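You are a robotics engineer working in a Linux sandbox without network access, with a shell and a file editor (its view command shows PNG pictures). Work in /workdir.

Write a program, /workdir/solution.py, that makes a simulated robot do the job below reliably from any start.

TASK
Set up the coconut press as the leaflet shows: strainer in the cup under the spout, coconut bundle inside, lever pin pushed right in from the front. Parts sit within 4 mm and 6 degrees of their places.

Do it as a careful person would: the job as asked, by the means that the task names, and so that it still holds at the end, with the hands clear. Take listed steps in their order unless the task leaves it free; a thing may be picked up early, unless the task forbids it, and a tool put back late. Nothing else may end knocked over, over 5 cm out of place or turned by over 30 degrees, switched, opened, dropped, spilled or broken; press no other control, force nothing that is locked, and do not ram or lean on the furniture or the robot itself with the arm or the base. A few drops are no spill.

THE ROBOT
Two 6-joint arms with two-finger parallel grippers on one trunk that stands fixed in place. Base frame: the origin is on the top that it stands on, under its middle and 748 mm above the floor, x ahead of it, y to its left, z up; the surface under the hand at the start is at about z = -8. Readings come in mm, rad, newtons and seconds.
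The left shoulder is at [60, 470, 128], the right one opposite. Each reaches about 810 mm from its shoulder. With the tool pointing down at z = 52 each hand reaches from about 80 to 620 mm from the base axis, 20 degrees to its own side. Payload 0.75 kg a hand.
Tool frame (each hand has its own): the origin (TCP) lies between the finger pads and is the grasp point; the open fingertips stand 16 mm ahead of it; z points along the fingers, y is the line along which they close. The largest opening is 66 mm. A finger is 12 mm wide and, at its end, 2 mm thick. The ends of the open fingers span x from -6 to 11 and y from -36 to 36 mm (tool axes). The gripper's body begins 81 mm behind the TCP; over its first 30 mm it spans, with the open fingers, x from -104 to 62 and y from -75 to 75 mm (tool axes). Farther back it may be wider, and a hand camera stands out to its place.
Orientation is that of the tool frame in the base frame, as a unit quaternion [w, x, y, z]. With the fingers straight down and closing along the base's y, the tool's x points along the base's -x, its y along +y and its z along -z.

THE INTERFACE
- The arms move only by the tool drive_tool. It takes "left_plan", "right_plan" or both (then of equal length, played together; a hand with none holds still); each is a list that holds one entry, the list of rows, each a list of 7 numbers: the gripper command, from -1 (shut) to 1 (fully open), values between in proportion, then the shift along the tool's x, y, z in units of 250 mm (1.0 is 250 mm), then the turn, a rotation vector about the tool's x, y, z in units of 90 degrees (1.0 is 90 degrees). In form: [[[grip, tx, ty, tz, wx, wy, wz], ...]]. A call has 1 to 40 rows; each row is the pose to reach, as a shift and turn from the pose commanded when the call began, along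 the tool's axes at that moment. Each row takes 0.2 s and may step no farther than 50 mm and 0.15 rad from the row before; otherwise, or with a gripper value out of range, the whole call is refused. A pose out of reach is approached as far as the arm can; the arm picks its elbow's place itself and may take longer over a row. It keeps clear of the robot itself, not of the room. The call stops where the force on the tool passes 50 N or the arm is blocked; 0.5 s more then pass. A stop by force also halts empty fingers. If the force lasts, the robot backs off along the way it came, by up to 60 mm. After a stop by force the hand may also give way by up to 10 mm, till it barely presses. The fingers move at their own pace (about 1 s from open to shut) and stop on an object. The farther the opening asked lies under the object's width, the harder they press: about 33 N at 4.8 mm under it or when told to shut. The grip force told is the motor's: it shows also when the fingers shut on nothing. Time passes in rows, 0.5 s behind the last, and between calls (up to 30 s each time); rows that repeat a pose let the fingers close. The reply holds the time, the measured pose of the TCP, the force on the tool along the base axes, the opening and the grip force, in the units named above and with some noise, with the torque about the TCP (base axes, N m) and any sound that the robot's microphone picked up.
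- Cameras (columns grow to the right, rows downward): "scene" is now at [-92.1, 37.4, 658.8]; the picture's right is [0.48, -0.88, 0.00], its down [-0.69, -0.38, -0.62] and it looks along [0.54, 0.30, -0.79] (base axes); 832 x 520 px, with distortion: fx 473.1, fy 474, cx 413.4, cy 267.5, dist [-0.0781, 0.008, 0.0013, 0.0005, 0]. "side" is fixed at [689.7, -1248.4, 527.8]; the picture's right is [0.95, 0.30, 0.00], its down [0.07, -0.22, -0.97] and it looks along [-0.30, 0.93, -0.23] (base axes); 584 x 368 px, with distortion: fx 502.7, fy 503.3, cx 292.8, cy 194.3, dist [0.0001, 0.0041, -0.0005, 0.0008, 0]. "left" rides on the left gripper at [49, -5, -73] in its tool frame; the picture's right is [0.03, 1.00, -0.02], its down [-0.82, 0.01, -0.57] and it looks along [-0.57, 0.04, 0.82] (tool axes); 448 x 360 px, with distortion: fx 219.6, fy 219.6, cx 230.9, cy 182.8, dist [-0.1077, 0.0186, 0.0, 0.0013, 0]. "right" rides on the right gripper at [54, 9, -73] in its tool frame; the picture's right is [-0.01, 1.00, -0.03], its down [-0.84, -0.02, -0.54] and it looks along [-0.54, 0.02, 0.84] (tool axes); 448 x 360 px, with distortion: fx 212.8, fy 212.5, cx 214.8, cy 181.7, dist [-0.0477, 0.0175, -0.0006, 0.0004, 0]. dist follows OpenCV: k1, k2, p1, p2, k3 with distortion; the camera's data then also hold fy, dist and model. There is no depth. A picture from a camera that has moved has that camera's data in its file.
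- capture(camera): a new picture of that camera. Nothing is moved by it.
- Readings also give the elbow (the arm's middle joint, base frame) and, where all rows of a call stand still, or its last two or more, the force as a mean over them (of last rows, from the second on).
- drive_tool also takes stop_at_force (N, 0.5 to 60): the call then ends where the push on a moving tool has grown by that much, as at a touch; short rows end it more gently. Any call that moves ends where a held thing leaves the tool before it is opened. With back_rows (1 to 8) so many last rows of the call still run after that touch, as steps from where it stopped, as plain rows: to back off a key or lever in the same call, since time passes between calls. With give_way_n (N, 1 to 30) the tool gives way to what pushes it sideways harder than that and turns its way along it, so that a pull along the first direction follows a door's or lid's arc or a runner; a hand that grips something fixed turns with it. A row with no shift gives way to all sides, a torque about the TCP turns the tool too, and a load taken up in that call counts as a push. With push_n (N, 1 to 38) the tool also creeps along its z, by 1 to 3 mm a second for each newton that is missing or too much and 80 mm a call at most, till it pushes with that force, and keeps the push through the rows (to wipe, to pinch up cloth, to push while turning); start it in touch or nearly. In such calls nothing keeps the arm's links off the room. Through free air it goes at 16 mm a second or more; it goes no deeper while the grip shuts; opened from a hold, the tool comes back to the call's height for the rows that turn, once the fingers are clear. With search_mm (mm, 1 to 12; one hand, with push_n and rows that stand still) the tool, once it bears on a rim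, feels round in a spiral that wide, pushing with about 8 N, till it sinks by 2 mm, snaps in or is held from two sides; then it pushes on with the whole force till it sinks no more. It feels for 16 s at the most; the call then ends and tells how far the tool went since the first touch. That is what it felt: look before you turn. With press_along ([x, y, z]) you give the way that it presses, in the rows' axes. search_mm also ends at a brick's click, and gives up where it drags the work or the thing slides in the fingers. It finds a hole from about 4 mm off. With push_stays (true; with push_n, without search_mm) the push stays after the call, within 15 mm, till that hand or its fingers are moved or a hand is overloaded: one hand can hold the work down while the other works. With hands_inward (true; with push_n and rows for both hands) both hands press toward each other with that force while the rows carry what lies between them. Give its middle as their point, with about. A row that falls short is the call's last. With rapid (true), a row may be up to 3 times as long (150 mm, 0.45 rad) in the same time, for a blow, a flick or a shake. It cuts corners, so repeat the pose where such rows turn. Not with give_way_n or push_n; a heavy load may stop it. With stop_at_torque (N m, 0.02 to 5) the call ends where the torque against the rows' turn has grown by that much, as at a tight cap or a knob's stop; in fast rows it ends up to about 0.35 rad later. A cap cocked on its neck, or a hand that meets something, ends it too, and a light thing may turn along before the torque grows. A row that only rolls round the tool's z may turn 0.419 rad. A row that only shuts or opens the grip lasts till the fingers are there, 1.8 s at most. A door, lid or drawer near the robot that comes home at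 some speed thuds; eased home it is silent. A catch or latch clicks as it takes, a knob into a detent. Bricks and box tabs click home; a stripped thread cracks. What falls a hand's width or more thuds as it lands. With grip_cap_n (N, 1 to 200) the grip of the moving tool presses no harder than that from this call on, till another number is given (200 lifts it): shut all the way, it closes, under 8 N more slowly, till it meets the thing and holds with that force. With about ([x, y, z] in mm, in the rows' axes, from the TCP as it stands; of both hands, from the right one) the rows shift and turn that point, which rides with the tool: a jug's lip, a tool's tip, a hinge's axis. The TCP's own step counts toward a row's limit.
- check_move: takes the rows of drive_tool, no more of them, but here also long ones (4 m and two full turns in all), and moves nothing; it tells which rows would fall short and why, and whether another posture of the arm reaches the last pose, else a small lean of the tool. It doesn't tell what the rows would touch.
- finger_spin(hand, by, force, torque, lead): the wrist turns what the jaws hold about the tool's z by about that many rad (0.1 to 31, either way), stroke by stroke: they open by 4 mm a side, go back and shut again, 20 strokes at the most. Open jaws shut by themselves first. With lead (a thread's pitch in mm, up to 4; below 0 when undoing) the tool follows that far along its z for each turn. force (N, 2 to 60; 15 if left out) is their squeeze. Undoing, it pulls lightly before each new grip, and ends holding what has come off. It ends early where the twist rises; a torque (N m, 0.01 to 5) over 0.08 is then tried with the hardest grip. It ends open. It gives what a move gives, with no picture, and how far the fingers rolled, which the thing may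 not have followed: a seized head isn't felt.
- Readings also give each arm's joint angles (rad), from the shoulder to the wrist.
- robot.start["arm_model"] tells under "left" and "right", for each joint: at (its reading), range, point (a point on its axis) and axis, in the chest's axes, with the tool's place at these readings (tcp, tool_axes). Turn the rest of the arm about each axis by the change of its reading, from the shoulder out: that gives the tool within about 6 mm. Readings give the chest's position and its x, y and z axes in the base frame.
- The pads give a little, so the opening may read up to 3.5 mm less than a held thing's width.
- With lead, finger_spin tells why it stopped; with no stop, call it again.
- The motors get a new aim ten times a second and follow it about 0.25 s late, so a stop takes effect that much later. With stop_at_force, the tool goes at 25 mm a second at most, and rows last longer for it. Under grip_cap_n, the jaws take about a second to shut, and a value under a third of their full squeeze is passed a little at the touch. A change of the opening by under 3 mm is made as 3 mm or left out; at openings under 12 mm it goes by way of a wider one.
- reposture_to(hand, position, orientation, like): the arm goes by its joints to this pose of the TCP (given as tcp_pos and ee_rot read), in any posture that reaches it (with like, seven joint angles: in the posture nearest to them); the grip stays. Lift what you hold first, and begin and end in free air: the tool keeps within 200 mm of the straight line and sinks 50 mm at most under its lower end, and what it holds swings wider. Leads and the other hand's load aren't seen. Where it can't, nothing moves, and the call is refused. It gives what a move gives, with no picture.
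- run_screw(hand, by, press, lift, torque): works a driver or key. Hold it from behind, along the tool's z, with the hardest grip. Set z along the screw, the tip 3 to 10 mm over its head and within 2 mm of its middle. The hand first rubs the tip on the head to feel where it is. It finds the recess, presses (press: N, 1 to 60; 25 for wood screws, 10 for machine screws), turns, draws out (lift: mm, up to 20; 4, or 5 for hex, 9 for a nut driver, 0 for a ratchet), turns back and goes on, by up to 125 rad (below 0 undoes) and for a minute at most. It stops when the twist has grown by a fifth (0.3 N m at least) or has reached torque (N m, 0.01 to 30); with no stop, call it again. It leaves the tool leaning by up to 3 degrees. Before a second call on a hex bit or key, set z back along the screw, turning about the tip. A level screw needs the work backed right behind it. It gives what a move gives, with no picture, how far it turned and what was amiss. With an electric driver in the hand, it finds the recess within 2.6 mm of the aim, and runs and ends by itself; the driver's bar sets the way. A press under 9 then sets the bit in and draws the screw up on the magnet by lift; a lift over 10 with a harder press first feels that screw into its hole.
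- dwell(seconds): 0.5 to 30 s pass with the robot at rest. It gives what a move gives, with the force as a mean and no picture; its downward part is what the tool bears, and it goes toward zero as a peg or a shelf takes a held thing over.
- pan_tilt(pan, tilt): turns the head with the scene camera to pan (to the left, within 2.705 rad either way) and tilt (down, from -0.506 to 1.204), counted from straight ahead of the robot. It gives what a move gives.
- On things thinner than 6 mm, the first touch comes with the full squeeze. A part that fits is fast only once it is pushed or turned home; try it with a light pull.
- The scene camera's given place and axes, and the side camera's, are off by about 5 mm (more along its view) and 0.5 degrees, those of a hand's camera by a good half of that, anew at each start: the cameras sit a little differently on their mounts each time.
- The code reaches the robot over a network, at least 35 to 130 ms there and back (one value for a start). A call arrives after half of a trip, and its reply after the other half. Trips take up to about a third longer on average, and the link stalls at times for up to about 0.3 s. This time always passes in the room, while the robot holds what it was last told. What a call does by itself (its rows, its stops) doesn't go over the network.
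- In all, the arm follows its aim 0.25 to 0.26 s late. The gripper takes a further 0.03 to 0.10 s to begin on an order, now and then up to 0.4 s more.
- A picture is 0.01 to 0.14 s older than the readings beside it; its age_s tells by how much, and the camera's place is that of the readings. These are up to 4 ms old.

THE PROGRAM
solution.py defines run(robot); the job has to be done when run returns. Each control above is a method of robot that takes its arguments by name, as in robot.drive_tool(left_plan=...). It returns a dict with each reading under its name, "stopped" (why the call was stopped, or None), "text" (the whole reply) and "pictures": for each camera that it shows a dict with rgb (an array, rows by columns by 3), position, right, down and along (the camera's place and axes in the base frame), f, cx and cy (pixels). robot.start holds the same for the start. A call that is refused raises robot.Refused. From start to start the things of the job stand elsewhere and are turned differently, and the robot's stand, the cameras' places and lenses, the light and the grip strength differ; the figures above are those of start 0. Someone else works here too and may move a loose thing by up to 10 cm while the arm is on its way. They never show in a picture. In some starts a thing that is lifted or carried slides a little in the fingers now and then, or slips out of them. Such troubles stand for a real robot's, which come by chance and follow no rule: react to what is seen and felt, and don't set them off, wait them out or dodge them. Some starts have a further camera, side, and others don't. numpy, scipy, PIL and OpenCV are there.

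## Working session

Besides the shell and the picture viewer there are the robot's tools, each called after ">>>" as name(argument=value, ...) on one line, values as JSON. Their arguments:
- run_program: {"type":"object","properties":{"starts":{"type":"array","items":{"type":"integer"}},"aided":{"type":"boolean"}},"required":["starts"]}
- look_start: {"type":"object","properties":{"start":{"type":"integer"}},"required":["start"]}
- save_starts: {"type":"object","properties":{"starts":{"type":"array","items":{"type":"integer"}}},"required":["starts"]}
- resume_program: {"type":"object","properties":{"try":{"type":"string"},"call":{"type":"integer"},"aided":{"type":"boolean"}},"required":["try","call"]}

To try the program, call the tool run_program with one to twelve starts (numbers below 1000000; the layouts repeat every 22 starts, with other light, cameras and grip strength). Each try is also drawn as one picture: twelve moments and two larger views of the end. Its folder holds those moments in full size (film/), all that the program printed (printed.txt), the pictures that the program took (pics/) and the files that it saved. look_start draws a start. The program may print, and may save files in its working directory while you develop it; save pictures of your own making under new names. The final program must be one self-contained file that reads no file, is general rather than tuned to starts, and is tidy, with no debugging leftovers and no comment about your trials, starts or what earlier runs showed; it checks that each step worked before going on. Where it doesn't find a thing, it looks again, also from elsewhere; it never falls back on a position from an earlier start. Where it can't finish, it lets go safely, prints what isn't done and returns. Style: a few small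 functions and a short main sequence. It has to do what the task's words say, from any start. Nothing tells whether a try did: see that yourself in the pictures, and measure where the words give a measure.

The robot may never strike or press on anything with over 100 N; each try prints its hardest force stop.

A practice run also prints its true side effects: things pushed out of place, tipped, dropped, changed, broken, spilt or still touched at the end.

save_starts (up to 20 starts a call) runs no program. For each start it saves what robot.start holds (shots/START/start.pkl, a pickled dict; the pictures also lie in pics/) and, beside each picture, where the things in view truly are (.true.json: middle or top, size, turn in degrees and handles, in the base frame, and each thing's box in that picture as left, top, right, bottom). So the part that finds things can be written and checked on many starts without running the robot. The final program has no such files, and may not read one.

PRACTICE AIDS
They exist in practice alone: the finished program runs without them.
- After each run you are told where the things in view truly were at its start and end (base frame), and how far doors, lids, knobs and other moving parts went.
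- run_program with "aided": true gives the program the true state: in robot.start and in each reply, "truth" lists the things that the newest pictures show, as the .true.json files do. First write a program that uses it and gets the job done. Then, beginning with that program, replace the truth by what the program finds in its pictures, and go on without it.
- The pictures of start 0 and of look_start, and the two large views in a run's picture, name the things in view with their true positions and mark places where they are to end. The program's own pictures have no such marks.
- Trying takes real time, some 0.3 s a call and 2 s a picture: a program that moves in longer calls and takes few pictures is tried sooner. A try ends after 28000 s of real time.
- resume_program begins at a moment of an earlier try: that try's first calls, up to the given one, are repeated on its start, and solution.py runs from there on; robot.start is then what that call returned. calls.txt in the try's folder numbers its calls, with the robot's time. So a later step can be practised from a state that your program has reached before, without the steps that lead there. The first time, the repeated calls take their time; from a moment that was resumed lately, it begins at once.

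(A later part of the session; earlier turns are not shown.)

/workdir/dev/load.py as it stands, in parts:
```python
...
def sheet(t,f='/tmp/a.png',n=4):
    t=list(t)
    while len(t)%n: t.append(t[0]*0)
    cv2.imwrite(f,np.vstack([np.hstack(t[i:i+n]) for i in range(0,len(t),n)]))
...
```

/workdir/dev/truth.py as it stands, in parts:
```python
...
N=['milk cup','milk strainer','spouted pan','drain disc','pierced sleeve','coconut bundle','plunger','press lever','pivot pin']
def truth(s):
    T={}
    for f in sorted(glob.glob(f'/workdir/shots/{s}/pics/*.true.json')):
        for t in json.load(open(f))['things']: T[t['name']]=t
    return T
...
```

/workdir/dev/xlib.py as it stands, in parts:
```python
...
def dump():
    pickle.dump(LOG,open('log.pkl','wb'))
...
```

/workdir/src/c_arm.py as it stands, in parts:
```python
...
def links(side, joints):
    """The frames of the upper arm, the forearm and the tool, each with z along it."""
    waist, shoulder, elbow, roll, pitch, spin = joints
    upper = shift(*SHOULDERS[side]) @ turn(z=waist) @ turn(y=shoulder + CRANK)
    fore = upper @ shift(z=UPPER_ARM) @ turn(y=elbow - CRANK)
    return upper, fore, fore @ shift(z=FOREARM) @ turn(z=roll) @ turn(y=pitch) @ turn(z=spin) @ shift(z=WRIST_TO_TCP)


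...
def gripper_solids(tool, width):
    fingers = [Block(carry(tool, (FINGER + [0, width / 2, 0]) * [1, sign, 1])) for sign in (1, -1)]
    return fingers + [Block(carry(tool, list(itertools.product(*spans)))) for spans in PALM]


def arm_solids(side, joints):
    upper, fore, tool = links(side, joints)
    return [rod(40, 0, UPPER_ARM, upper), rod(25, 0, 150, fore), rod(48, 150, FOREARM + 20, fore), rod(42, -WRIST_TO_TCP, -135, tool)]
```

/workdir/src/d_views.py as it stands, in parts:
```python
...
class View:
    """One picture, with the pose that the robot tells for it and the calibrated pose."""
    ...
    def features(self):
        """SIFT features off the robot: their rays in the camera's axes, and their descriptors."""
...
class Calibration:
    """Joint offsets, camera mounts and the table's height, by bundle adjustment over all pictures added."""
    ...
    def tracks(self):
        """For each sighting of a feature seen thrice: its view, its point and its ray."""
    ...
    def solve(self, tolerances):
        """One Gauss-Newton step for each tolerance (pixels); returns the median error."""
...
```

```bash
cd /workdir && cat src/a_geometry.py src/c_arm.py src/d_views.py
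```

```text
import itertools

import cv2
import numpy as np
from scipy import ndimage, sparse
from scipy.sparse.csgraph import connected_components
from scipy.spatial import ConvexHull
from scipy.spatial.transform import Rotation

inv, norm = np.linalg.inv, np.linalg.norm
RANDOM = np.random.default_rng(0)


# ---------------------------------------------------------------- poses and solids (mm, degrees)

def shift(x=0.0, y=0.0, z=0.0):
    pose = np.eye(4)
    pose[:3, 3] = x, y, z
    return pose


def turn(x=0.0, y=0.0, z=0.0):
    """The rotation by a rotation vector."""
    pose = np.eye(4)
    pose[:3, :3] = cv2.Rodrigues(np.radians([x, y, z], dtype=float))[0]
    return pose


def turn_of(pose):
    return Rotation.from_matrix(pose[:3, :3]).as_rotvec(degrees=True)


def nudged(pose, step):
    """The pose shifted by step[:3] and turned by step[3:6], along its own axes."""
    return pose @ shift(*step[:3]) @ turn(*step[3:6])


def step_between(start, end):
    relative = inv(start) @ end
    return np.r_[relative[:3, 3], turn_of(relative)]


def carry(pose, points):
    return np.asarray(points, float) @ pose[:3, :3].T + pose[:3, 3]


def unit(vectors):
    return vectors / (norm(vectors, axis=-1, keepdims=True) + 1e-12)


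def heading(vector):
    return np.degrees(np.arctan2(vector[1], vector[0]))


def tilt_of(pose):
    return np.degrees(np.arccos(np.clip(pose[2, 2], -1, 1)))


class Lathe:
    """A solid of revolution about the z axis of `at`; its (r, z) outline runs anticlockwise."""

    def __init__(self, outline, at=np.eye(4)):
        self.at, self.back = at, inv(at)
        self.corners = np.array(outline, float)
        self.sides = np.roll(self.corners, -1, 0) - self.corners
        self.normals = unit(self.sides[:, ::-1] * [1, -1])
        (_, self.low), (self.radius, self.high) = self.corners.min(0), self.corners.max(0)
        angles = np.radians(np.arange(0, 360, 15))
        self.hull = carry(at, [(r * np.cos(a), r * np.sin(a), z) for r, z in outline for a in angles])

    def distance(self, points):
        """Signed distance to the enclosing cylinder."""
        p = carry(self.back, points)
        out = np.hypot(p[..., 0], p[..., 1]) - self.radius
        over = np.maximum(p[..., 2] - self.high, self.low - p[..., 2])
        return np.where((out > 0) & (over > 0), np.hypot(out, over), np.maximum(out, over))

    def hides(self, points, eye):
        p = carry(self.back, points)[:, None]
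        ray = carry(self.back, eye) - p
        (r, z), (dr, dz) = self.corners.T, self.sides.T + [[0], [1e-3]]
        base, slope = r * dz + (p[..., 2] - z) * dr, ray[..., 2] * dr
        a = dz ** 2 * (ray[..., :2] ** 2).sum(-1) - slope ** 2 + 1e-12
        b = dz ** 2 * (ray * p)[..., :2].sum(-1) - base * slope
        square = b * b - a * (dz ** 2 * (p[..., :2] ** 2).sum(-1) - base ** 2)
        t = (np.sqrt(np.abs(square)) * [[[1]], [[-1]]] - b) / a
        hit = p + t[..., None] * ray
        along = (np.hypot(hit[..., 0], hit[..., 1]) - r) * dr + (hit[..., 2] - z) * dz
        on_side = (along > 0) & (along < dr ** 2 + dz ** 2) & ((base + slope * t) * dz > 0)
        return ((square >= 0) & (t > 0) & (t < 1) & on_side).any((0, 2))

    def edges(self, eye, pitch):
        """Rims and silhouettes: points, tangents and outward directions."""
        eye = carry(self.back, eye)
        rows = []
        before = np.roll(self.normals, 1, 0)
        for (r, z), side, normal, last in zip(self.corners, self.sides, self.normals, before):
            if r > 0 and normal @ last < 0.85:
                angles = np.linspace(0, 2 * np.pi, max(12, int(2 * np.pi * r / pitch)), endpoint=False)
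                rows += [(a, r, z, 0, 0, 1, *unit(normal + last)) for a in angles]
            facing = (normal[0] * r + normal[1] * (z - eye[2])) / (normal[0] * norm(eye[:2]) + 1e-9)
            if normal[0] > 0 and abs(facing) < 1:
                count = int(norm(side) / pitch + 0.5)
                for sign, k in itertools.product((1, -1), range(count)):
                    angle = np.arctan2(eye[1], eye[0]) + sign * np.arccos(facing)
                    rows.append((angle, *((r, z) + side * (k + 0.5) / count), *unit(side), 0, *normal))
        a, r, z, t_r, t_z, t_round, n_r, n_z = np.reshape(rows, (-1, 8)).T
        c, s = np.cos(a), np.sin(a)
        tangents = np.c_[t_r * c - t_round * s, t_r * s + t_round * c, t_z]
        axes = self.at[:3, :3].T
        return carry(self.at, np.c_[r * c, r * s, z]), tangents @ axes, np.c_[n_r * c, n_r * s, n_z] @ axes


class Block:
    """The convex hull of some corners."""

    def __init__(self, corners):
        self.hull = np.array(corners, float)
        shell = ConvexHull(self.hull)
        normals = shell.equations[:, :3]
        self.planes = np.unique(shell.equations.round(6), axis=0)
        self.creases = [(*self.hull[np.delete(shell.simplices[i], k)], unit(normals[i] + normals[j]))
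                        for i, row in enumerate(shell.neighbors) for k, j in enumerate(row)
                        if i < j and normals[i] @ normals[j] < 0.85]

    def heights(self, points):
        return points @ self.planes[:, :3].T + self.planes[:, 3]

    def distance(self, points):
        return self.heights(points).max(-1)

    def hides(self, points, eye):
        near = self.heights(points)
        drop = near - self.heights(eye) + 1e-12
        enter = np.where(drop > 0, near / drop, 0).max(1)
        leave = np.where(drop < 0, near / drop, 1).min(1)
        return enter < leave

    def edges(self, eye, pitch):
        rows = []
        for a, b, outward in self.creases:
            count = int(norm(b - a) / pitch)
            rows += [(a + (b - a) * (k + 0.5) / count, unit(b - a), outward) for k in range(count)]
        return np.reshape(rows, (-1, 3, 3)).transpose(1, 0, 2)


def box(xs, ys, zs):
    return Block(list(itertools.product(xs, ys, zs)))


def rod(radius, low, high, at=np.eye(4)):
    return Lathe([(0, low), (radius, low), (radius, high), (0, high)], at)


# ---------------------------------------------------------------- the arms' kinematics

SHOULDERS = {"left": np.array([60.0, 470, 128]), "right": np.array([60.0, -470, 128])}
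UPPER_ARM, FOREARM, WRIST_TO_TCP, CRANK = 305.94, 300.0, 200.0, 11.31
JOINT_RANGE = np.array([[-175, -104, 2, -175, -105, -175], [175, 70, 178, 175, 126, 175]])
JOINT_SIGNS = {"left": np.array([-1, 1, 1, -1, 1, -1]), "right": np.ones(6)}


def pointing(yaw, pitch=0.0, roll=0.0):
    """Fingers down, the camera facing along `yaw`; with `pitch` the fingertips lean that way too."""
    return turn(z=yaw) @ turn(x=roll) @ turn(y=180 - pitch)


def links(side, joints):
    """The frames of the upper arm, the forearm and the tool, each with z along it."""
    waist, shoulder, elbow, roll, pitch, spin = joints
    upper = shift(*SHOULDERS[side]) @ turn(z=waist) @ turn(y=shoulder + CRANK)
    fore = upper @ shift(z=UPPER_ARM) @ turn(y=elbow - CRANK)
    return upper, fore, fore @ shift(z=FOREARM) @ turn(z=roll) @ turn(y=pitch) @ turn(z=spin) @ shift(z=WRIST_TO_TCP)


def joints_for(side, tool):
    """The joint angles for a tool pose; the arm is stretched straight if that is too far."""
    wrist = tool[:3, 3] - WRIST_TO_TCP * tool[:3, 2] - SHOULDERS[side]
    bend = np.arccos(np.clip((wrist @ wrist - UPPER_ARM ** 2 - FOREARM ** 2) / (2 * UPPER_ARM * FOREARM), -1, 1))
    lean = heading([wrist[2], norm(wrist[:2])]) - heading([UPPER_ARM + FOREARM * np.cos(bend), FOREARM * np.sin(bend)])
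    waist, bend = heading(wrist), np.degrees(bend)
    m = (turn(z=waist) @ turn(y=lean + bend)).T @ tool
    return np.array([waist, lean - CRANK, bend + CRANK, heading(m[:, 2]), tilt_of(m), heading([-m[2, 0], m[2, 1]])])


def in_reach(side, tool, spare=3.0):
    joints = joints_for(side, tool)
    within = (joints > JOINT_RANGE[0] + spare) & (joints < JOINT_RANGE[1] - spare)
    return within.all() and joints[2] > CRANK + 16 + 3 * spare and joints[4] > 15 and abs(joints[3]) < 110


FINGER = np.array([(x, y, z) for xs, thick, z in (((-6, 10), 3, 16), ((-31, 32), 24, -47), ((-31, 32), 26, -62))
                   for x in xs for y in (0, thick)], float)
PALM = [((-33, 33), (-75, 75), (-103, -64)), ((-27, 27), (-24, 24), (-140, -103)),
        ((-104, -52), (-23, 23), (-150, -96)), ((-60, -27), (-12, 12), (-145, -110)),
        ((33, 68), (-18, 18), (-95, -66))]


def gripper_solids(tool, width):
    fingers = [Block(carry(tool, (FINGER + [0, width / 2, 0]) * [1, sign, 1])) for sign in (1, -1)]
    return fingers + [Block(carry(tool, list(itertools.product(*spans)))) for spans in PALM]


def arm_solids(side, joints):
    upper, fore, tool = links(side, joints)
    return [rod(40, 0, UPPER_ARM, upper), rod(25, 0, 150, fore), rod(48, 150, FOREARM + 20, fore), rod(42, -WRIST_TO_TCP, -135, tool)]


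# ---------------------------------------------------------------- pictures

class View:
    """One picture, with the pose that the robot tells for it and the calibrated pose."""

    def __init__(self, camera, picture, joints, widths):
        self.camera, self.joints, self.widths = camera, joints, widths
        self.rgb = np.asarray(picture["rgb"])
        self.image = cv2.GaussianBlur(self.rgb.astype(np.float32), (0, 0), 0.6)
        self.focal = np.array([picture["f"], picture.get("fy", picture["f"])])
        self.centre = np.array([picture["cx"], picture["cy"]])
        self.distortion = np.array(picture.get("dist", np.zeros(5)), float)
        self.told = shift(*picture["position"])
        self.told[:3, :3] = Rotation.from_matrix(np.c_[picture["right"], picture["down"], picture["along"]]).as_matrix()
        self.pose = self.told
        self.robot_solids = []

    @property
    def eye(self):
        return self.pose[:3, 3]

    def project(self, points):
        """Pixels of points, and whether they lie within the picture."""
        local = (points - self.eye) @ self.pose[:3, :3]
        depth = np.maximum(local[..., 2], 1)
        x, y = np.clip(local[..., 0] / depth, -2, 2), np.clip(local[..., 1] / depth, -2, 2)
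        k1, k2, p1, p2, k3 = self.distortion
        rr = x * x + y * y
        gain = 1 + rr * (k1 + rr * (k2 + rr * k3)) + 2 * (p1 * y + p2 * x)
        pixels = np.stack([x * gain + p2 * rr, y * gain + p1 * rr], -1) * self.focal + self.centre
        framed = ((pixels > 2) & (pixels < np.array(self.rgb.shape[1::-1]) - 3)).all(-1)
        return pixels, framed & (depth > 1) & (rr < 2.5)

    def sample(self, pixels, image=None):
        image = self.image if image is None else image
        return cv2.remap(image, pixels.astype(np.float32), None, cv2.INTER_LINEAR, borderMode=cv2.BORDER_REPLICATE)

    def features(self):
        """SIFT features off the robot: their rays in the camera's axes, and their descriptors."""
        sift = cv2.SIFT_create(1500, contrastThreshold=0.008, enable_precise_upscale=True)
        keys, descriptors = sift.detectAndCompute(cv2.cvtColor(self.rgb, cv2.COLOR_RGB2GRAY), None)
        if not keys:
            return np.zeros((0, 3)), np.zeros((0, 128), np.float32)
        flat = (np.array([[key.pt] for key in keys]) - self.centre) / self.focal
        flat = cv2.undistortPointsIter(flat, np.eye(3), self.distortion, None, None, (3, 30, 1e-6))
        rays = np.c_[flat[:, 0], np.ones(len(keys))]
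        far = carry(self.pose, rays * (700 if self.camera == "scene" else 120))
        keep = unhidden(far, self.eye, self.robot_solids) & self.project(far)[1]
        return rays[keep], np.sqrt(descriptors / descriptors.sum(1, keepdims=True))[keep]


def unhidden(points, eye, solids):
    free = np.ones(len(points), bool)
    rays = unit(points - eye)
    for solid in solids:
        middle = solid.hull.mean(0)
        near = free & (norm(np.cross(middle - eye, rays), axis=1) < norm(solid.hull - middle, axis=1).max())
        if near.any():
            free[near] = ~solid.hides(points[near], eye)
    return free


class Calibration:
    """Joint offsets, camera mounts and the table's height, by bundle adjustment over all pictures added."""

    CAMERAS = ("left", "right", "scene")
    SPREAD = np.array([1.5, 1, 1, 3, 3, 3, 3, 3, 3, 0.3, 0.3, 0.3] * 2 + [1] * 6 + [6, 6, 8, 0.5, 0.5, 0.5] + [20])

    def __init__(self):
        self.values = np.zeros(37)
        self.views, self.features, self.pairs = [], [], []

    @property
    def table(self):
        return self.values[36]

    def offsets(self, side):
        return self.values[12 * self.CAMERAS.index(side):][:6]

    def correct(self, view, change=0.0):
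        own = self.values[12 * self.CAMERAS.index(view.camera):][:12] + change
        if view.camera == "scene":
            return nudged(view.told, own[6:])
        joints = view.joints[view.camera]
        return links(view.camera, joints + own[:6])[2] @ inv(links(view.camera, joints)[2]) @ nudged(view.told, own[6:])

    def add(self, view):
        """Matches a picture's features with those of the earlier pictures."""
        rays, descriptors = view.features()
        firsts = np.cumsum([0] + [len(r) for r, _ in self.features])
        for other, (other_rays, other_descriptors), first in zip(self.views, self.features, firsts):
            if min(len(rays), len(other_rays)) < 20 or norm(view.eye - other.eye) < 15:
                continue
            unlike = 1 - descriptors @ other_descriptors.T
            best, two = unlike.argmin(1), np.partition(unlike, 1, axis=1)
            planes = np.cross(unit(rays) @ view.pose[:3, :3].T, unit(other_rays[best]) @ other.pose[:3, :3].T)
            mine = np.flatnonzero((two[:, 0] < 0.6 * two[:, 1]) & (unlike.argmin(0)[best] == np.arange(len(best)))
                                  & (abs(planes @ unit(view.eye - other.eye)) < 0.25))
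            if len(mine) >= 12:
                agree = cv2.findEssentialMat(rays[mine, :2], other_rays[best[mine], :2], np.eye(3), threshold=0.005)[1]
                if agree is not None and agree.sum() >= 12:
                    mine = mine[agree.ravel() > 0]
                    self.pairs += list(zip(firsts[-1] + mine, first + best[mine]))
        self.views.append(view)
        self.features.append((rays, descriptors))

    def tracks(self):
        """For each sighting of a feature seen thrice: its view, its point and its ray."""
        rays = np.vstack([r for r, _ in self.features])
        views = np.repeat(np.arange(len(self.views)), [len(r) for r, _ in self.features])
        graph = sparse.coo_matrix((np.ones(len(self.pairs)), tuple(np.transpose(self.pairs))), (len(rays),) * 2)
        labels = connected_components(graph, directed=False)[1]
        sightings = np.bincount(labels)
        distinct = np.bincount(np.unique(np.c_[labels, views], axis=0)[:, 0])
        keep = ((sightings >= 3) & (sightings == distinct))[labels]
        return views[keep], np.unique(labels[keep], return_inverse=True)[1], rays[keep]

    def solve(self, tolerances):
        """One Gauss-Newton step for each tolerance (pixels); returns the median error."""
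        which, point, rays = self.tracks()
        per_point = sparse.csr_matrix((np.ones(len(point)), (point, np.arange(len(point)))))
        focal = np.array([view.focal[0] for view in self.views])[which]

        def total(blocks):
            return (per_point @ blocks.reshape(len(point), -1)).reshape(-1, *blocks.shape[1:])

        weight = np.ones(len(point))
        for tolerance in tolerances:
            poses = np.array([view.pose for view in self.views])[which]
            axes, eyes = poses[:, :3, :3], poses[:, :3, 3]
            lines = axes @ unit(rays)[..., None]
            across = (np.eye(3) - lines * lines.mT) * weight[:, None, None]
            across += 1e-7 * np.eye(3) * weight[:, None, None]
            points = np.linalg.solve(total(across), total(across @ eyes[..., None]))[..., 0]
            local = ((points[point] - eyes)[:, None] @ axes)[:, 0]
            depth = np.maximum(local[:, 2], 30)
            error = (local[:, :2] / depth[:, None] - rays[:, :2]) * focal[:, None]
            trust = (local[:, 2] > 60) / (1 + (norm(error, axis=1) / tolerance) ** 2) / tolerance ** 2 + 1e-9
            weight = trust * (focal / depth) ** 2
            lens = (np.eye(2, 3) - rays[:, :2, None] * [0, 0, 1]) * np.sqrt(weight)[:, None, None]
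            by_values = np.concatenate([-lens, np.cross(lens, local[:, None])], 2) @ self.slopes()[which]
            by_point = lens @ axes.mT
            error = (error * np.sqrt(trust)[:, None])[..., None]
            self.step(points, by_values, error, total(by_point.mT @ by_point), total(by_point.mT @ by_values),
                      total(by_point.mT @ error), tolerance)
        miss = norm(error[..., 0], axis=1) / np.sqrt(trust)
        sure = np.linalg.eigvalsh(total(by_point.mT @ by_point))[:, 0] > 0.03
        self.points = points[sure & (per_point @ (miss > 1.2) == 0)]
        return np.median(miss)

    def slopes(self):
        """How each view's pose changes with the values (mm and radians, in its own axes)."""
        slopes = np.zeros((len(self.views), 6, 37))
        for slope, view in zip(slopes, self.views):
            first = 12 * self.CAMERAS.index(view.camera)
            for k, change in enumerate(np.eye(12) * 0.01):
                slope[:, first + k] = step_between(view.pose, self.correct(view, change)) * 100
        slopes[:, 3:] *= np.pi / 180
        return slopes

    def step(self, points, by_values, error, point_point, point_values, point_error, tolerance):
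        """Eliminates the points from the normal equations; those near the table's top are held level."""
        heights = points[abs(points[:, 2] + 5) < 30, 2]
        if tolerance > 1 and len(heights):
            self.values[36] = np.median(heights)
        above = points[:, 2] - self.table
        level = (tolerance <= 1) * (abs(above) < 4) / (1 + above ** 2)
        point_point[:, 2, 2] += level
        point_values[:, 2, 36] -= level
        point_error[:, 2, 0] += level * above
        flat = by_values.reshape(-1, 37)
        matrix = flat.T @ flat + np.diag(self.SPREAD ** -2.0)
        vector = flat.T @ error.ravel() + self.values / self.SPREAD ** 2
        matrix[36, 36] += level.sum()
        vector[36] -= level @ above
        share = point_values.mT @ inv(point_point + 1e-7 * np.eye(3))
        self.values -= np.linalg.solve(matrix - (share @ point_values).sum(0), vector - (share @ point_error).sum(0)[:, 0])
        for view in self.views:
            view.pose = self.correct(view)
```

```bash
cd /workdir && cat dev/load.py dev/x3.py dev/g1.py dev/truth.py
```

```text
import glob,pickle,sys,time
sys.path.insert(0,'/workdir/dev')
for _f in sorted(glob.glob('/workdir/src/*.py')): exec(compile(open(_f).read(),_f,'exec'))
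np.set_printoptions(precision=2,suppress=True,linewidth=170)
def sheet(t,f='/tmp/a.png',n=4):
    t=list(t)
    while len(t)%n: t.append(t[0]*0)
    cv2.imwrite(f,np.vstack([np.hstack(t[i:i+n]) for i in range(0,len(t),n)]))
def overlay(v,solids,centre=None,w=None,size=440,occl=(),gamma=.7,pitch=2):
    E=[s.edges(v.eye,pitch) for s in solids]; X,T,O=[np.vstack([e[k] for e in E]) for k in range(3)]
    uv,ok=v.project(X); ok&=unhidden(X+.3*O,v.eye,list(solids)+list(occl)); uv=uv[ok]
    if len(uv)==0 and centre is None: return np.zeros((size,size,3),np.uint8)
    c=(uv.min(0)+uv.max(0))/2 if centre is None else v.project(np.array(centre,float))[0]; w=w or np.ptp(uv,axis=0).max()+14; k=size/w*(1 if v.camera in('scene','side') else -1)
    im=cv2.warpAffine(v.rgb[:,:,::-1],np.array([[k,0,size/2-k*c[0]],[0,k,size/2-k*c[1]]]),(size,size),flags=cv2.INTER_CUBIC)
    im=(255*(im/255.)**gamma).astype(np.uint8)
    for u in (uv-c)*k+size/2: cv2.circle(im,tuple((u*16).astype(int)),12,(255,0,255),-1,cv2.LINE_AA,4)
    return im

import pickle,time
LOG={'views':[],'moves':[]}
class H:
    def __init__(s,rig,side):
        s.rig=rig; s.side=side; s.aim=s.told; s.grip=1.; LOG[side+'0']=s.aim
    @property
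    def told(s):
        r=s.rig.reading; T=shift(*r[s.side+'_tcp_pos']); T[:3,:3]=Rotation.from_quat(r[s.side+'_ee_rot'],scalar_first=True).as_matrix(); return T
    def go(s,T,tag='',hold=1,pace=35,**kw):
        d=step_between(s.aim,T); n=int(max(norm(d[:3])/pace,norm(d[3:])/7))+1
        rows=[[s.grip,*map(float,d*k/n/np.repeat([250,90],3))] for k in list(range(1,n+1))+[n]*hold]
        r=s.rig.reading=s.rig.robot.drive_tool(**{s.side+'_plan':[rows]},**kw); s.aim=T
        if r['stopped']: s.aim=s.told
        if r['stopped'] or 'reach' in r['text']: print(tag,r['text'].split('\n')[-1])
        LOG['moves'].append(dict(side=s.side,tag=tag,aim=T,told=s.told,r={k:v for k,v in r.items() if k not in('pictures',)}))
class Rig:
    def __init__(s,robot): s.robot=robot; s.reading=robot.start; s.h={k:H(s,k) for k in SHOULDERS}
    def look(s,cam,tag=''):
        p=dict(s.robot.capture(camera=cam)['pictures'][cam])
        LOG['views'].append((cam,p,{k:joints_for(k,h.told) for k,h in s.h.items()},{k:s.reading[k+'_gripper_width'] for k in s.h},tag))
SURVEY={'left':[(470,510,260,-10,-10,0),(300,530,250,-60,0,25),(230,400,250,-100,-20,-15),(190,280,250,40,0,0),(190,190,270,-10,30,-20),(330,130,300,-10,0,0),(430,260,295,-100,-5,10),(340,340,260,-30,-20,0)],
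'right':[(410,-200,260,60,-5,0),(400,-140,280,110,15,-20),(290,-90,290,15,0,20),(170,-130,260,100,-20,0),(180,-150,250,30,25,-10),(260,-250,260,50,0,0)]}
def P(*v): return shift(*v[:3])@pointing(*v[3:])
def survey(g):
    for side,V in SURVEY.items():
        for v in V: g.h[side].go(P(*v),'survey'); g.look(side)
        g.h[side].go(P(240,640,290,40) if side=='left' else P(270,-500,300,0))
    for pan,tilt in ((.55,.95),(0,1.1)):
        g.reading=g.robot.pan_tilt(pan=pan,tilt=tilt); g.look('scene')
def run(robot):
    g=Rig(robot); survey(g)
    L=g.h['left']
    if robot.start.get('truth'):
        for base in (P(300,330,150,-30),P(240,20,190,-60)):
            L.go(shift(*base[:2,3],260)@pointing(-45)); L.go(base,'base')
            for k in range(2): L.go(base,'wait',hold=5)
            for ax in range(3):
                for d in [2,4,6,8,10,8,6,4,2,0,-2,-4,-6,-8,-6,-4,-2,0]:
                    L.go(shift(*np.eye(3)[ax]*d)@base,f'ax{ax}',hold=0)
        g.reading=robot.pan_tilt(pan=.55,tilt=.5)
        for v in [(230,230,330,-50,0),(230,230,350,40,0),(230,230,330,-140,0),(210,200,420,-50,60),(200,200,450,-140,90)]:
            L.go(P(*v)); g.look('scene','grip'); g.look('side','grip')
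        L.go(P(300,330,260,-30,10))
        for gr in (1,.5,0,-.5,-1):
            L.grip=gr; L.go(L.aim,'grip'); g.look('left','fing')
        g.look('scene','grip')
    pickle.dump(LOG,open('log.pkl','wb'))
from load import *
L=pickle.load(open('../runs/006_start3/log.pkl','rb'))
cal=Calibration(); V=[]; t=time.time()
for cam,p,j,w,tag in L['views']:
    v=View(cam,p,j,w); v.tag=tag; V.append(v)
    if cam in j: v.robot_solids=gripper_solids(links(cam,j[cam])[2],w[cam])
    if not tag: cal.add(v)
print(time.time()-t)
for tol in ((30,20,10,6),(4,2.5,1.5),(1,.7,.6),(.6,.6)):
    print(cal.solve(tol),len(cal.points),time.time()-t); print(cal.values[:36].reshape(3,12),cal.table)
print(np.bincount(cal.tracks()[0]))
for v in V:
    if v.camera!='side': v.pose=cal.correct(v)
pickle.dump((cal.values,[(v.pose) for v in V]),open('g1.pkl','wb'))
T=[]
for v in V:
    if v.tag=='grip' and v.camera=='scene':
        tool=links('left',v.joints['left']+cal.offsets('left'))[2]; c=v.project(carry(tool,[0,0,-110]))[0]; w=340*v.focal[0]/norm(carry(tool,[0,0,-110])-v.eye)
        T.append(cv2.resize(cv2.getRectSubPix(v.rgb[:,:,::-1].copy(),(int(w),int(w)),tuple(c)),(520,520),interpolation=cv2.INTER_CUBIC))
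sheet([(255*(t/255.)**.6).astype(np.uint8) for t in T],n=3)
import json,glob,pickle,os
N=['milk cup','milk strainer','spouted pan','drain disc','pierced sleeve','coconut bundle','plunger','press lever','pivot pin']
def truth(s):
    T={}
    for f in sorted(glob.glob(f'/workdir/shots/{s}/pics/*.true.json')):
        for t in json.load(open(f))['things']: T[t['name']]=t
    return T
def start(s): return pickle.load(open(f'/workdir/shots/{s}/start.pkl','rb'))
def starts(): return sorted(int(x) for x in os.listdir('/workdir/shots'))
```

View /workdir/start0/pics/000_scene.png

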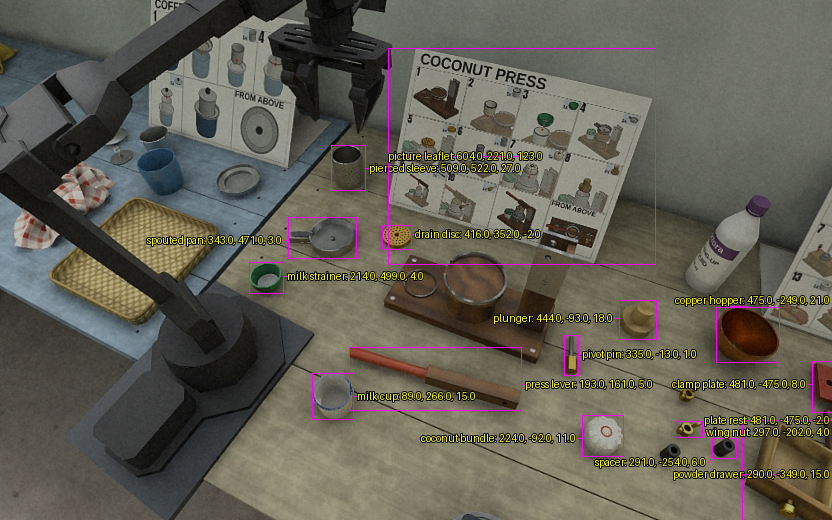

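```bash
cd /workdir && cat dev/measure.py | head -120; ls runs runs/007_start0; cat runs/007_start0/*.txt | head -60
```

```text
import sys; sys.path[:0]=['/workdir/dev','/workdir/src']
from a_geometry import *
import tri
from tri import D,R,C,K
def proj(i,X):
    c=(X-C[i])@R[i]; p=D['pics'][i]; x=c[:,:2]/np.maximum(c[:,2:],1); r2=(x*x).sum(1); k1,k2,p1,p2,_=p['dist']
    xd=x*(1+k1*r2+k2*r2*r2)[:,None]+np.c_[2*p1*x[:,0]*x[:,1]+p2*(r2+2*x[:,0]**2),p1*(r2+2*x[:,1]**2)+2*p2*x[:,0]*x[:,1]]
    return xd*[p['f'],p['fy']]+[p['cx'],p['cy']]
MASK={c:cv2.dilate(((np.percentile([cv2.cvtColor(p['rgb'],cv2.COLOR_RGB2GRAY) for p,n in zip(D['pics'],D['names']) if n==c],80,axis=0)<75)*255).astype(np.uint8),np.ones((9,9))) for c in ('left','right')}
def edges(sol,i,pitch=2):
    E=[s.edges(C[i],pitch) for s in sol]; return [np.vstack([e[k] for e in E]) for k in range(3)]
def vis(sol,i,P,O):
    ok=np.ones(len(P),bool)
    for s in sol: ok&=~s.hides(P+0.25*O,C[i])
    uv=proj(i,P); h,w=D['pics'][i]['rgb'].shape[:2]
    ok&=(uv[:,0]>3)&(uv[:,1]>3)&(uv[:,0]<w-4)&(uv[:,1]<h-4)
    if D['names'][i] in MASK: ok&=MASK[D['names'][i]][np.clip(uv[:,1],0,h-1).astype(int),np.clip(uv[:,0],0,w-1).astype(int)]==0
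    return ok
from scipy.spatial import cKDTree
def fit(build,P,views,sig=(3,2,1.5,1,1,.7,.7),fixed=()):
    names=[k for k in P if k not in fixed]
    for sg in sig:
        sol=build(**P); alt=[build(**{**P,k:P[k]+.02}) for k in names]; A=[];b=[];W=[]
        for i in views:
            X,T,O=edges(sol,i); ok=vis(sol,i,X,O); X,T=X[ok],T[ok]
            if len(X)<5: continue
            uv=proj(i,X); t=unit(proj(i,X+.1*T)-uv); n=t[:,::-1]*[1,-1]; J=[]
            for a in alt:
                X2=edges(a,i)[0]; d,j=cKDTree(X2).query(X); J.append(np.where(d<.1,((proj(i,X2[j])-uv)*n).sum(1)/.02,0))
            off=np.arange(-6,6.01,.1); im=D['pics'][i]['rgb'].astype(np.float32); im=cv2.GaussianBlur(im,(0,0),.5)
            def samp(o):
                q=(uv[:,None]+(off+o)[None,:,None]*n[:,None]); return sum(cv2.remap(im,(q+k*t[:,None]).astype(np.float32),None,cv2.INTER_CUBIC) for k in (-1,0,1))/3
            g=norm(samp(.6)-samp(-.6),axis=2); pk=(g==ndimage.maximum_filter1d(g,9,axis=1))*g/(g+10)*np.exp(-.5*(off/sg)**2)
            k=pk.argmax(1); A.append(np.array(J).T); b.append(off[k]); W.append(pk.max(1)**2)
        A=np.vstack(A); b=np.concatenate(b); W=np.concatenate(W); H=A.T@(A*W[:,None])+np.eye(len(names))*.3
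        dx=np.linalg.solve(H,A.T@(W*b))
        for k,d in zip(names,dx): P[k]+=d
    print('rms %.2f'%np.sqrt((W*b*b).sum()/W.sum()),', '.join(f'{k}={P[k]:.1f}'+('?' if s>.5 else '') for k,s in zip(names,np.sqrt(np.diag(inv(H))))))
    return P
def show(sol,i,size=440,centre=None,w=None):
    X,T,O=edges(sol,i); uv=proj(i,X[vis(sol,i,X,O)])
    if len(uv)==0: return np.zeros((size,size,3),np.uint8)
    c=(uv.min(0)+uv.max(0))/2 if centre is None else proj(i,np.array([centre]))[0]; w=w or np.ptp(uv,axis=0).max()+14; k=size/w
    im=cv2.warpAffine(D['pics'][i]['rgb'][:,:,::-1],np.array([[-k,0,size/2+k*c[0]],[0,-k,size/2+k*c[1]]]),(size,size),flags=cv2.INTER_CUBIC)
    im=(255*(im/255.)**.75).astype(np.uint8)
    for u in (c-uv)*k+size/2: cv2.circle(im,tuple((u*16).astype(int)),14,(255,0,255),-1,cv2.LINE_AA,4)
    return im
def sheet(t,f='/tmp/a.png',n=4):
    while len(t)%n: t.append(t[0]*0)
    cv2.imwrite(f,np.vstack([np.hstack(t[i:i+n]) for i in range(0,len(t),n)]))
def near(p,n=10,d=400):
    out=[]
    for i in np.argsort(norm(C-p,axis=1)):
        if D['cnt'][i]>=10 and D['names'][i] in MASK and ((p-C[i])@R[i])[2]>.6*norm(p-C[i]) and vis([],i,np.array([p],float),np.zeros((1,3)))[0] and norm(C[i]-p)<d: out.append(int(i))
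    return out[:n]
def W(x,y): return (x-300-1)/tri.S,(y-100)/tri.S
runs:
002_start8
004_start0
005_start0
006_start3
007_start0
007_start1
007_start10
007_start11
007_start12
007_start2
007_start27
007_start4
007_start6
007_start7
007_start8
007_start9

runs/007_start0:
calls.txt
film
film.png
log.pkl
pics
printed.txt
solution.py
1 2.0 s drive_tool
2 2.1 s capture
3 4.7 s drive_tool
4 4.8 s capture
5 7.4 s drive_tool
6 7.5 s capture
7 12.5 s drive_tool
8 12.5 s capture
9 15.1 s drive_tool
10 15.2 s capture
11 17.2 s drive_tool
12 17.3 s capture
13 20.7 s drive_tool
14 20.8 s capture
15 23.8 s drive_tool
16 23.9 s capture
17 26.9 s drive_tool
18 29.5 s drive_tool
19 29.6 s capture
20 32.2 s drive_tool
21 32.3 s capture
22 36.1 s drive_tool
23 36.2 s capture
24 39.8 s drive_tool
25 39.8 s capture
26 43.0 s drive_tool
27 43.1 s capture
28 44.9 s drive_tool
29 45.0 s capture
30 47.5 s drive_tool
31 48.6 s pan_tilt
32 48.6 s capture
33 50.1 s pan_tilt
34 50.2 s capture
```

```bash
cd /workdir/dev && cat > g3.py <<'E'
from load import *
from truth import *
out={}
for s in (0,1,2,3,4,27,6,7,8,9,10,11,12):
    L=pickle.load(open(glob.glob(f'../runs/00[67]_start{s}/log.pkl')[0],'rb'))
    cal=Calibration(); V=[]; t=time.time()
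    for cam,p,j,w,tag in L['views']:
        if tag: continue
        v=View(cam,p,j,w); V.append(v)
        v.robot_solids=gripper_solids(links(cam,j[cam])[2],w[cam]) if cam in j else [x for k in j for x in arm_solids(k,j[k])+gripper_solids(links(k,j[k])[2],w[k])]
        cal.add(v)
    e=cal.solve((30,20,10,6,4,2.5,1.5,1,.7,.6)); T=truth(s)
    tz=np.mean([T[n]['middle'][2]-T[n]['size'][2]/2 for n in N if n in T]) if 'middle' in T[N[0]] else T[N[0]]
    print(s,'%.2f'%e,len(cal.points),'%.1fs'%(time.time()-t),'table %.1f'%cal.table,tz,np.bincount(cal.tracks()[0])); print(cal.values[:36].reshape(3,12))
    out[s]=cal.values
pickle.dump(out,open('g3.pkl','wb'))
E
python g3.py
```

```text
Traceback (most recent call last):
  File "/workdir/dev/g3.py", line 12, in <module>
    e=cal.solve((30,20,10,6,4,2.5,1.5,1,.7,.6)); T=truth(s)
  File "/workdir/src/d_views.py", line 123, in solve
    per_point = sparse.csr_matrix((np.ones(len(point)), (point, np.arange(len(point)))))
ValueError: cannot infer dimensions from zero sized index arrays
```

```bash
cd /workdir/dev && cat > /tmp/t.py <<'E'
from load import *
L=pickle.load(open('../runs/007_start0/log.pkl','rb'))
print([(c,t) for c,p,j,w,t in L['views']])
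cal=Calibration()
for cam,p,j,w,tag in L['views']:
    v=View(cam,p,j,w)
    v.robot_solids=gripper_solids(links(cam,j[cam])[2],w[cam]) if cam in j else []
    cal.add(v); print(cam,len(cal.features[-1][0]),len(cal.pairs))
sheet([p['rgb'][::-1,::-1,::-1] for c,p,j,w,t in L['views'] if c!='scene'])
E
PYTHONPATH=. python /tmp/t.py
```

```text
Traceback (most recent call last):
  File "/tmp/t.py", line 1, in <module>
    from load import *
  File "/workdir/dev/load.py", line 3, in <module>
    for _f in sorted(glob.glob('/workdir/src/*.py')): exec(compile(open(_f).read(),_f,'exec'))
                                                      ~~~~^^^^^^^^^^^^^^^^^^^^^^^^^^^^^^^^^^^^
  File "/workdir/src/a_geometry.py", line 3, in <module>
    import cv2
ModuleNotFoundError: No module named 'cv2'
```

View /tmp/a.png

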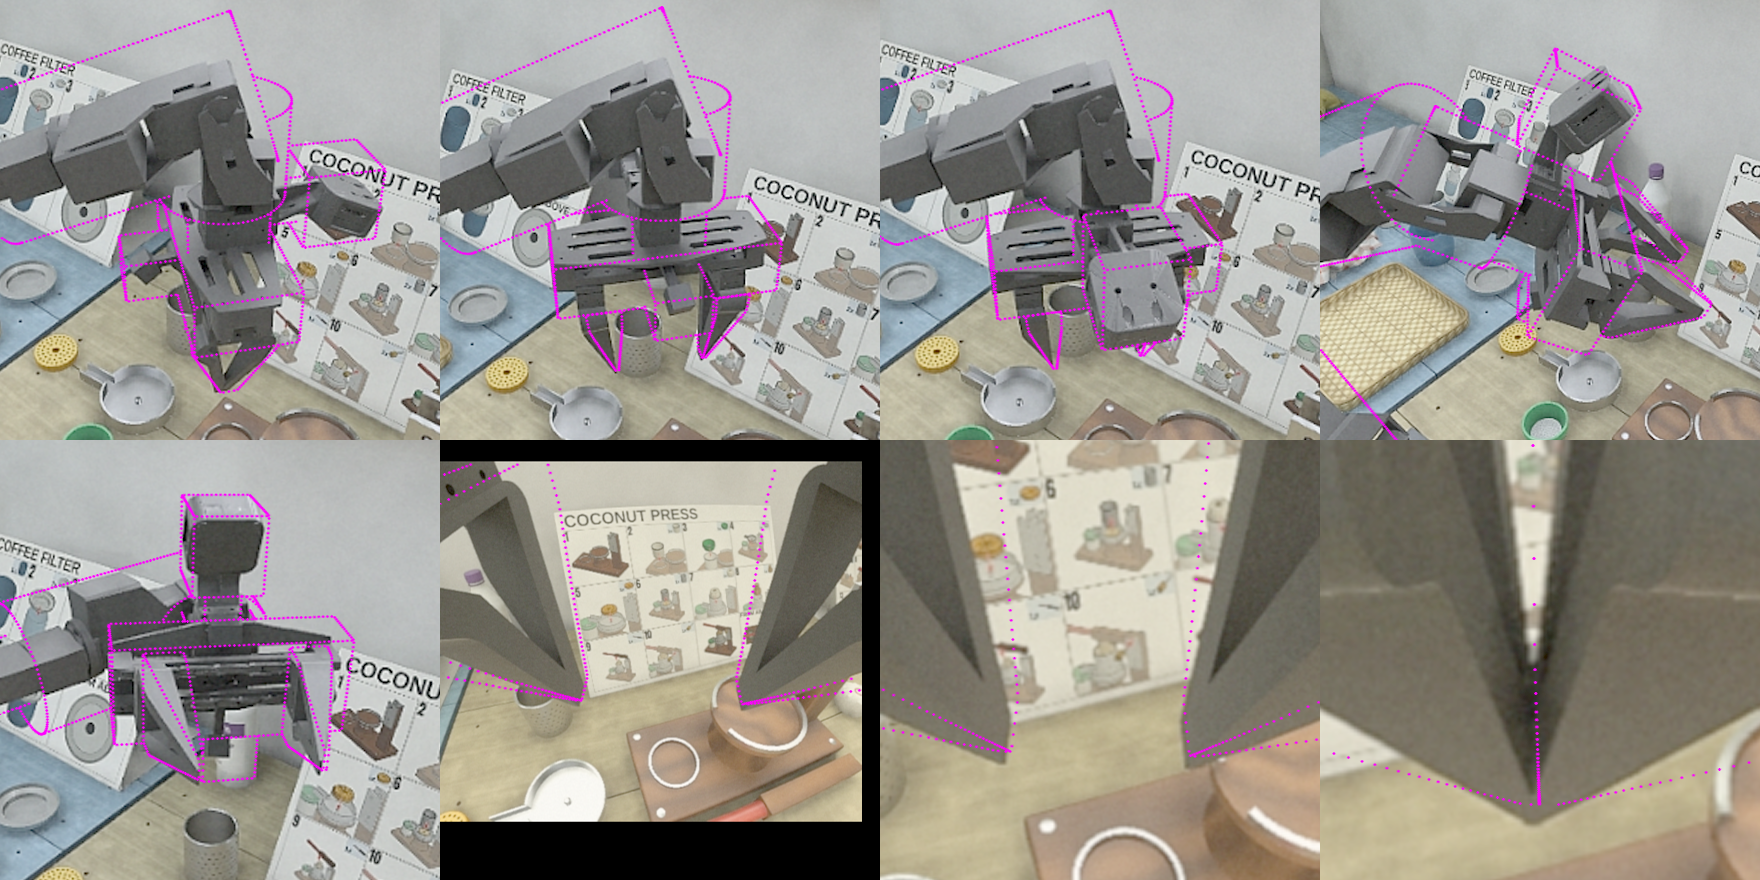

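```bash
cd /workdir/dev && cp /tmp/t.py t.py && python t.py
```

```text
[('left', ''), ('left', ''), ('left', ''), ('left', ''), ('left', ''), ('left', ''), ('left', ''), ('left', ''), ('right', ''), ('right', ''), ('right', ''), ('right', ''), ('right', ''), ('right', ''), ('scene', ''), ('scene', '')]
left 0 0
left 0 0
left 0 0
left 0 0
left 0 0
left 0 0
left 0 0
left 0 0
right 0 0
right 0 0
right 0 0
right 0 0
right 0 0
right 0 0
scene 1500 0
scene 1500 220
```

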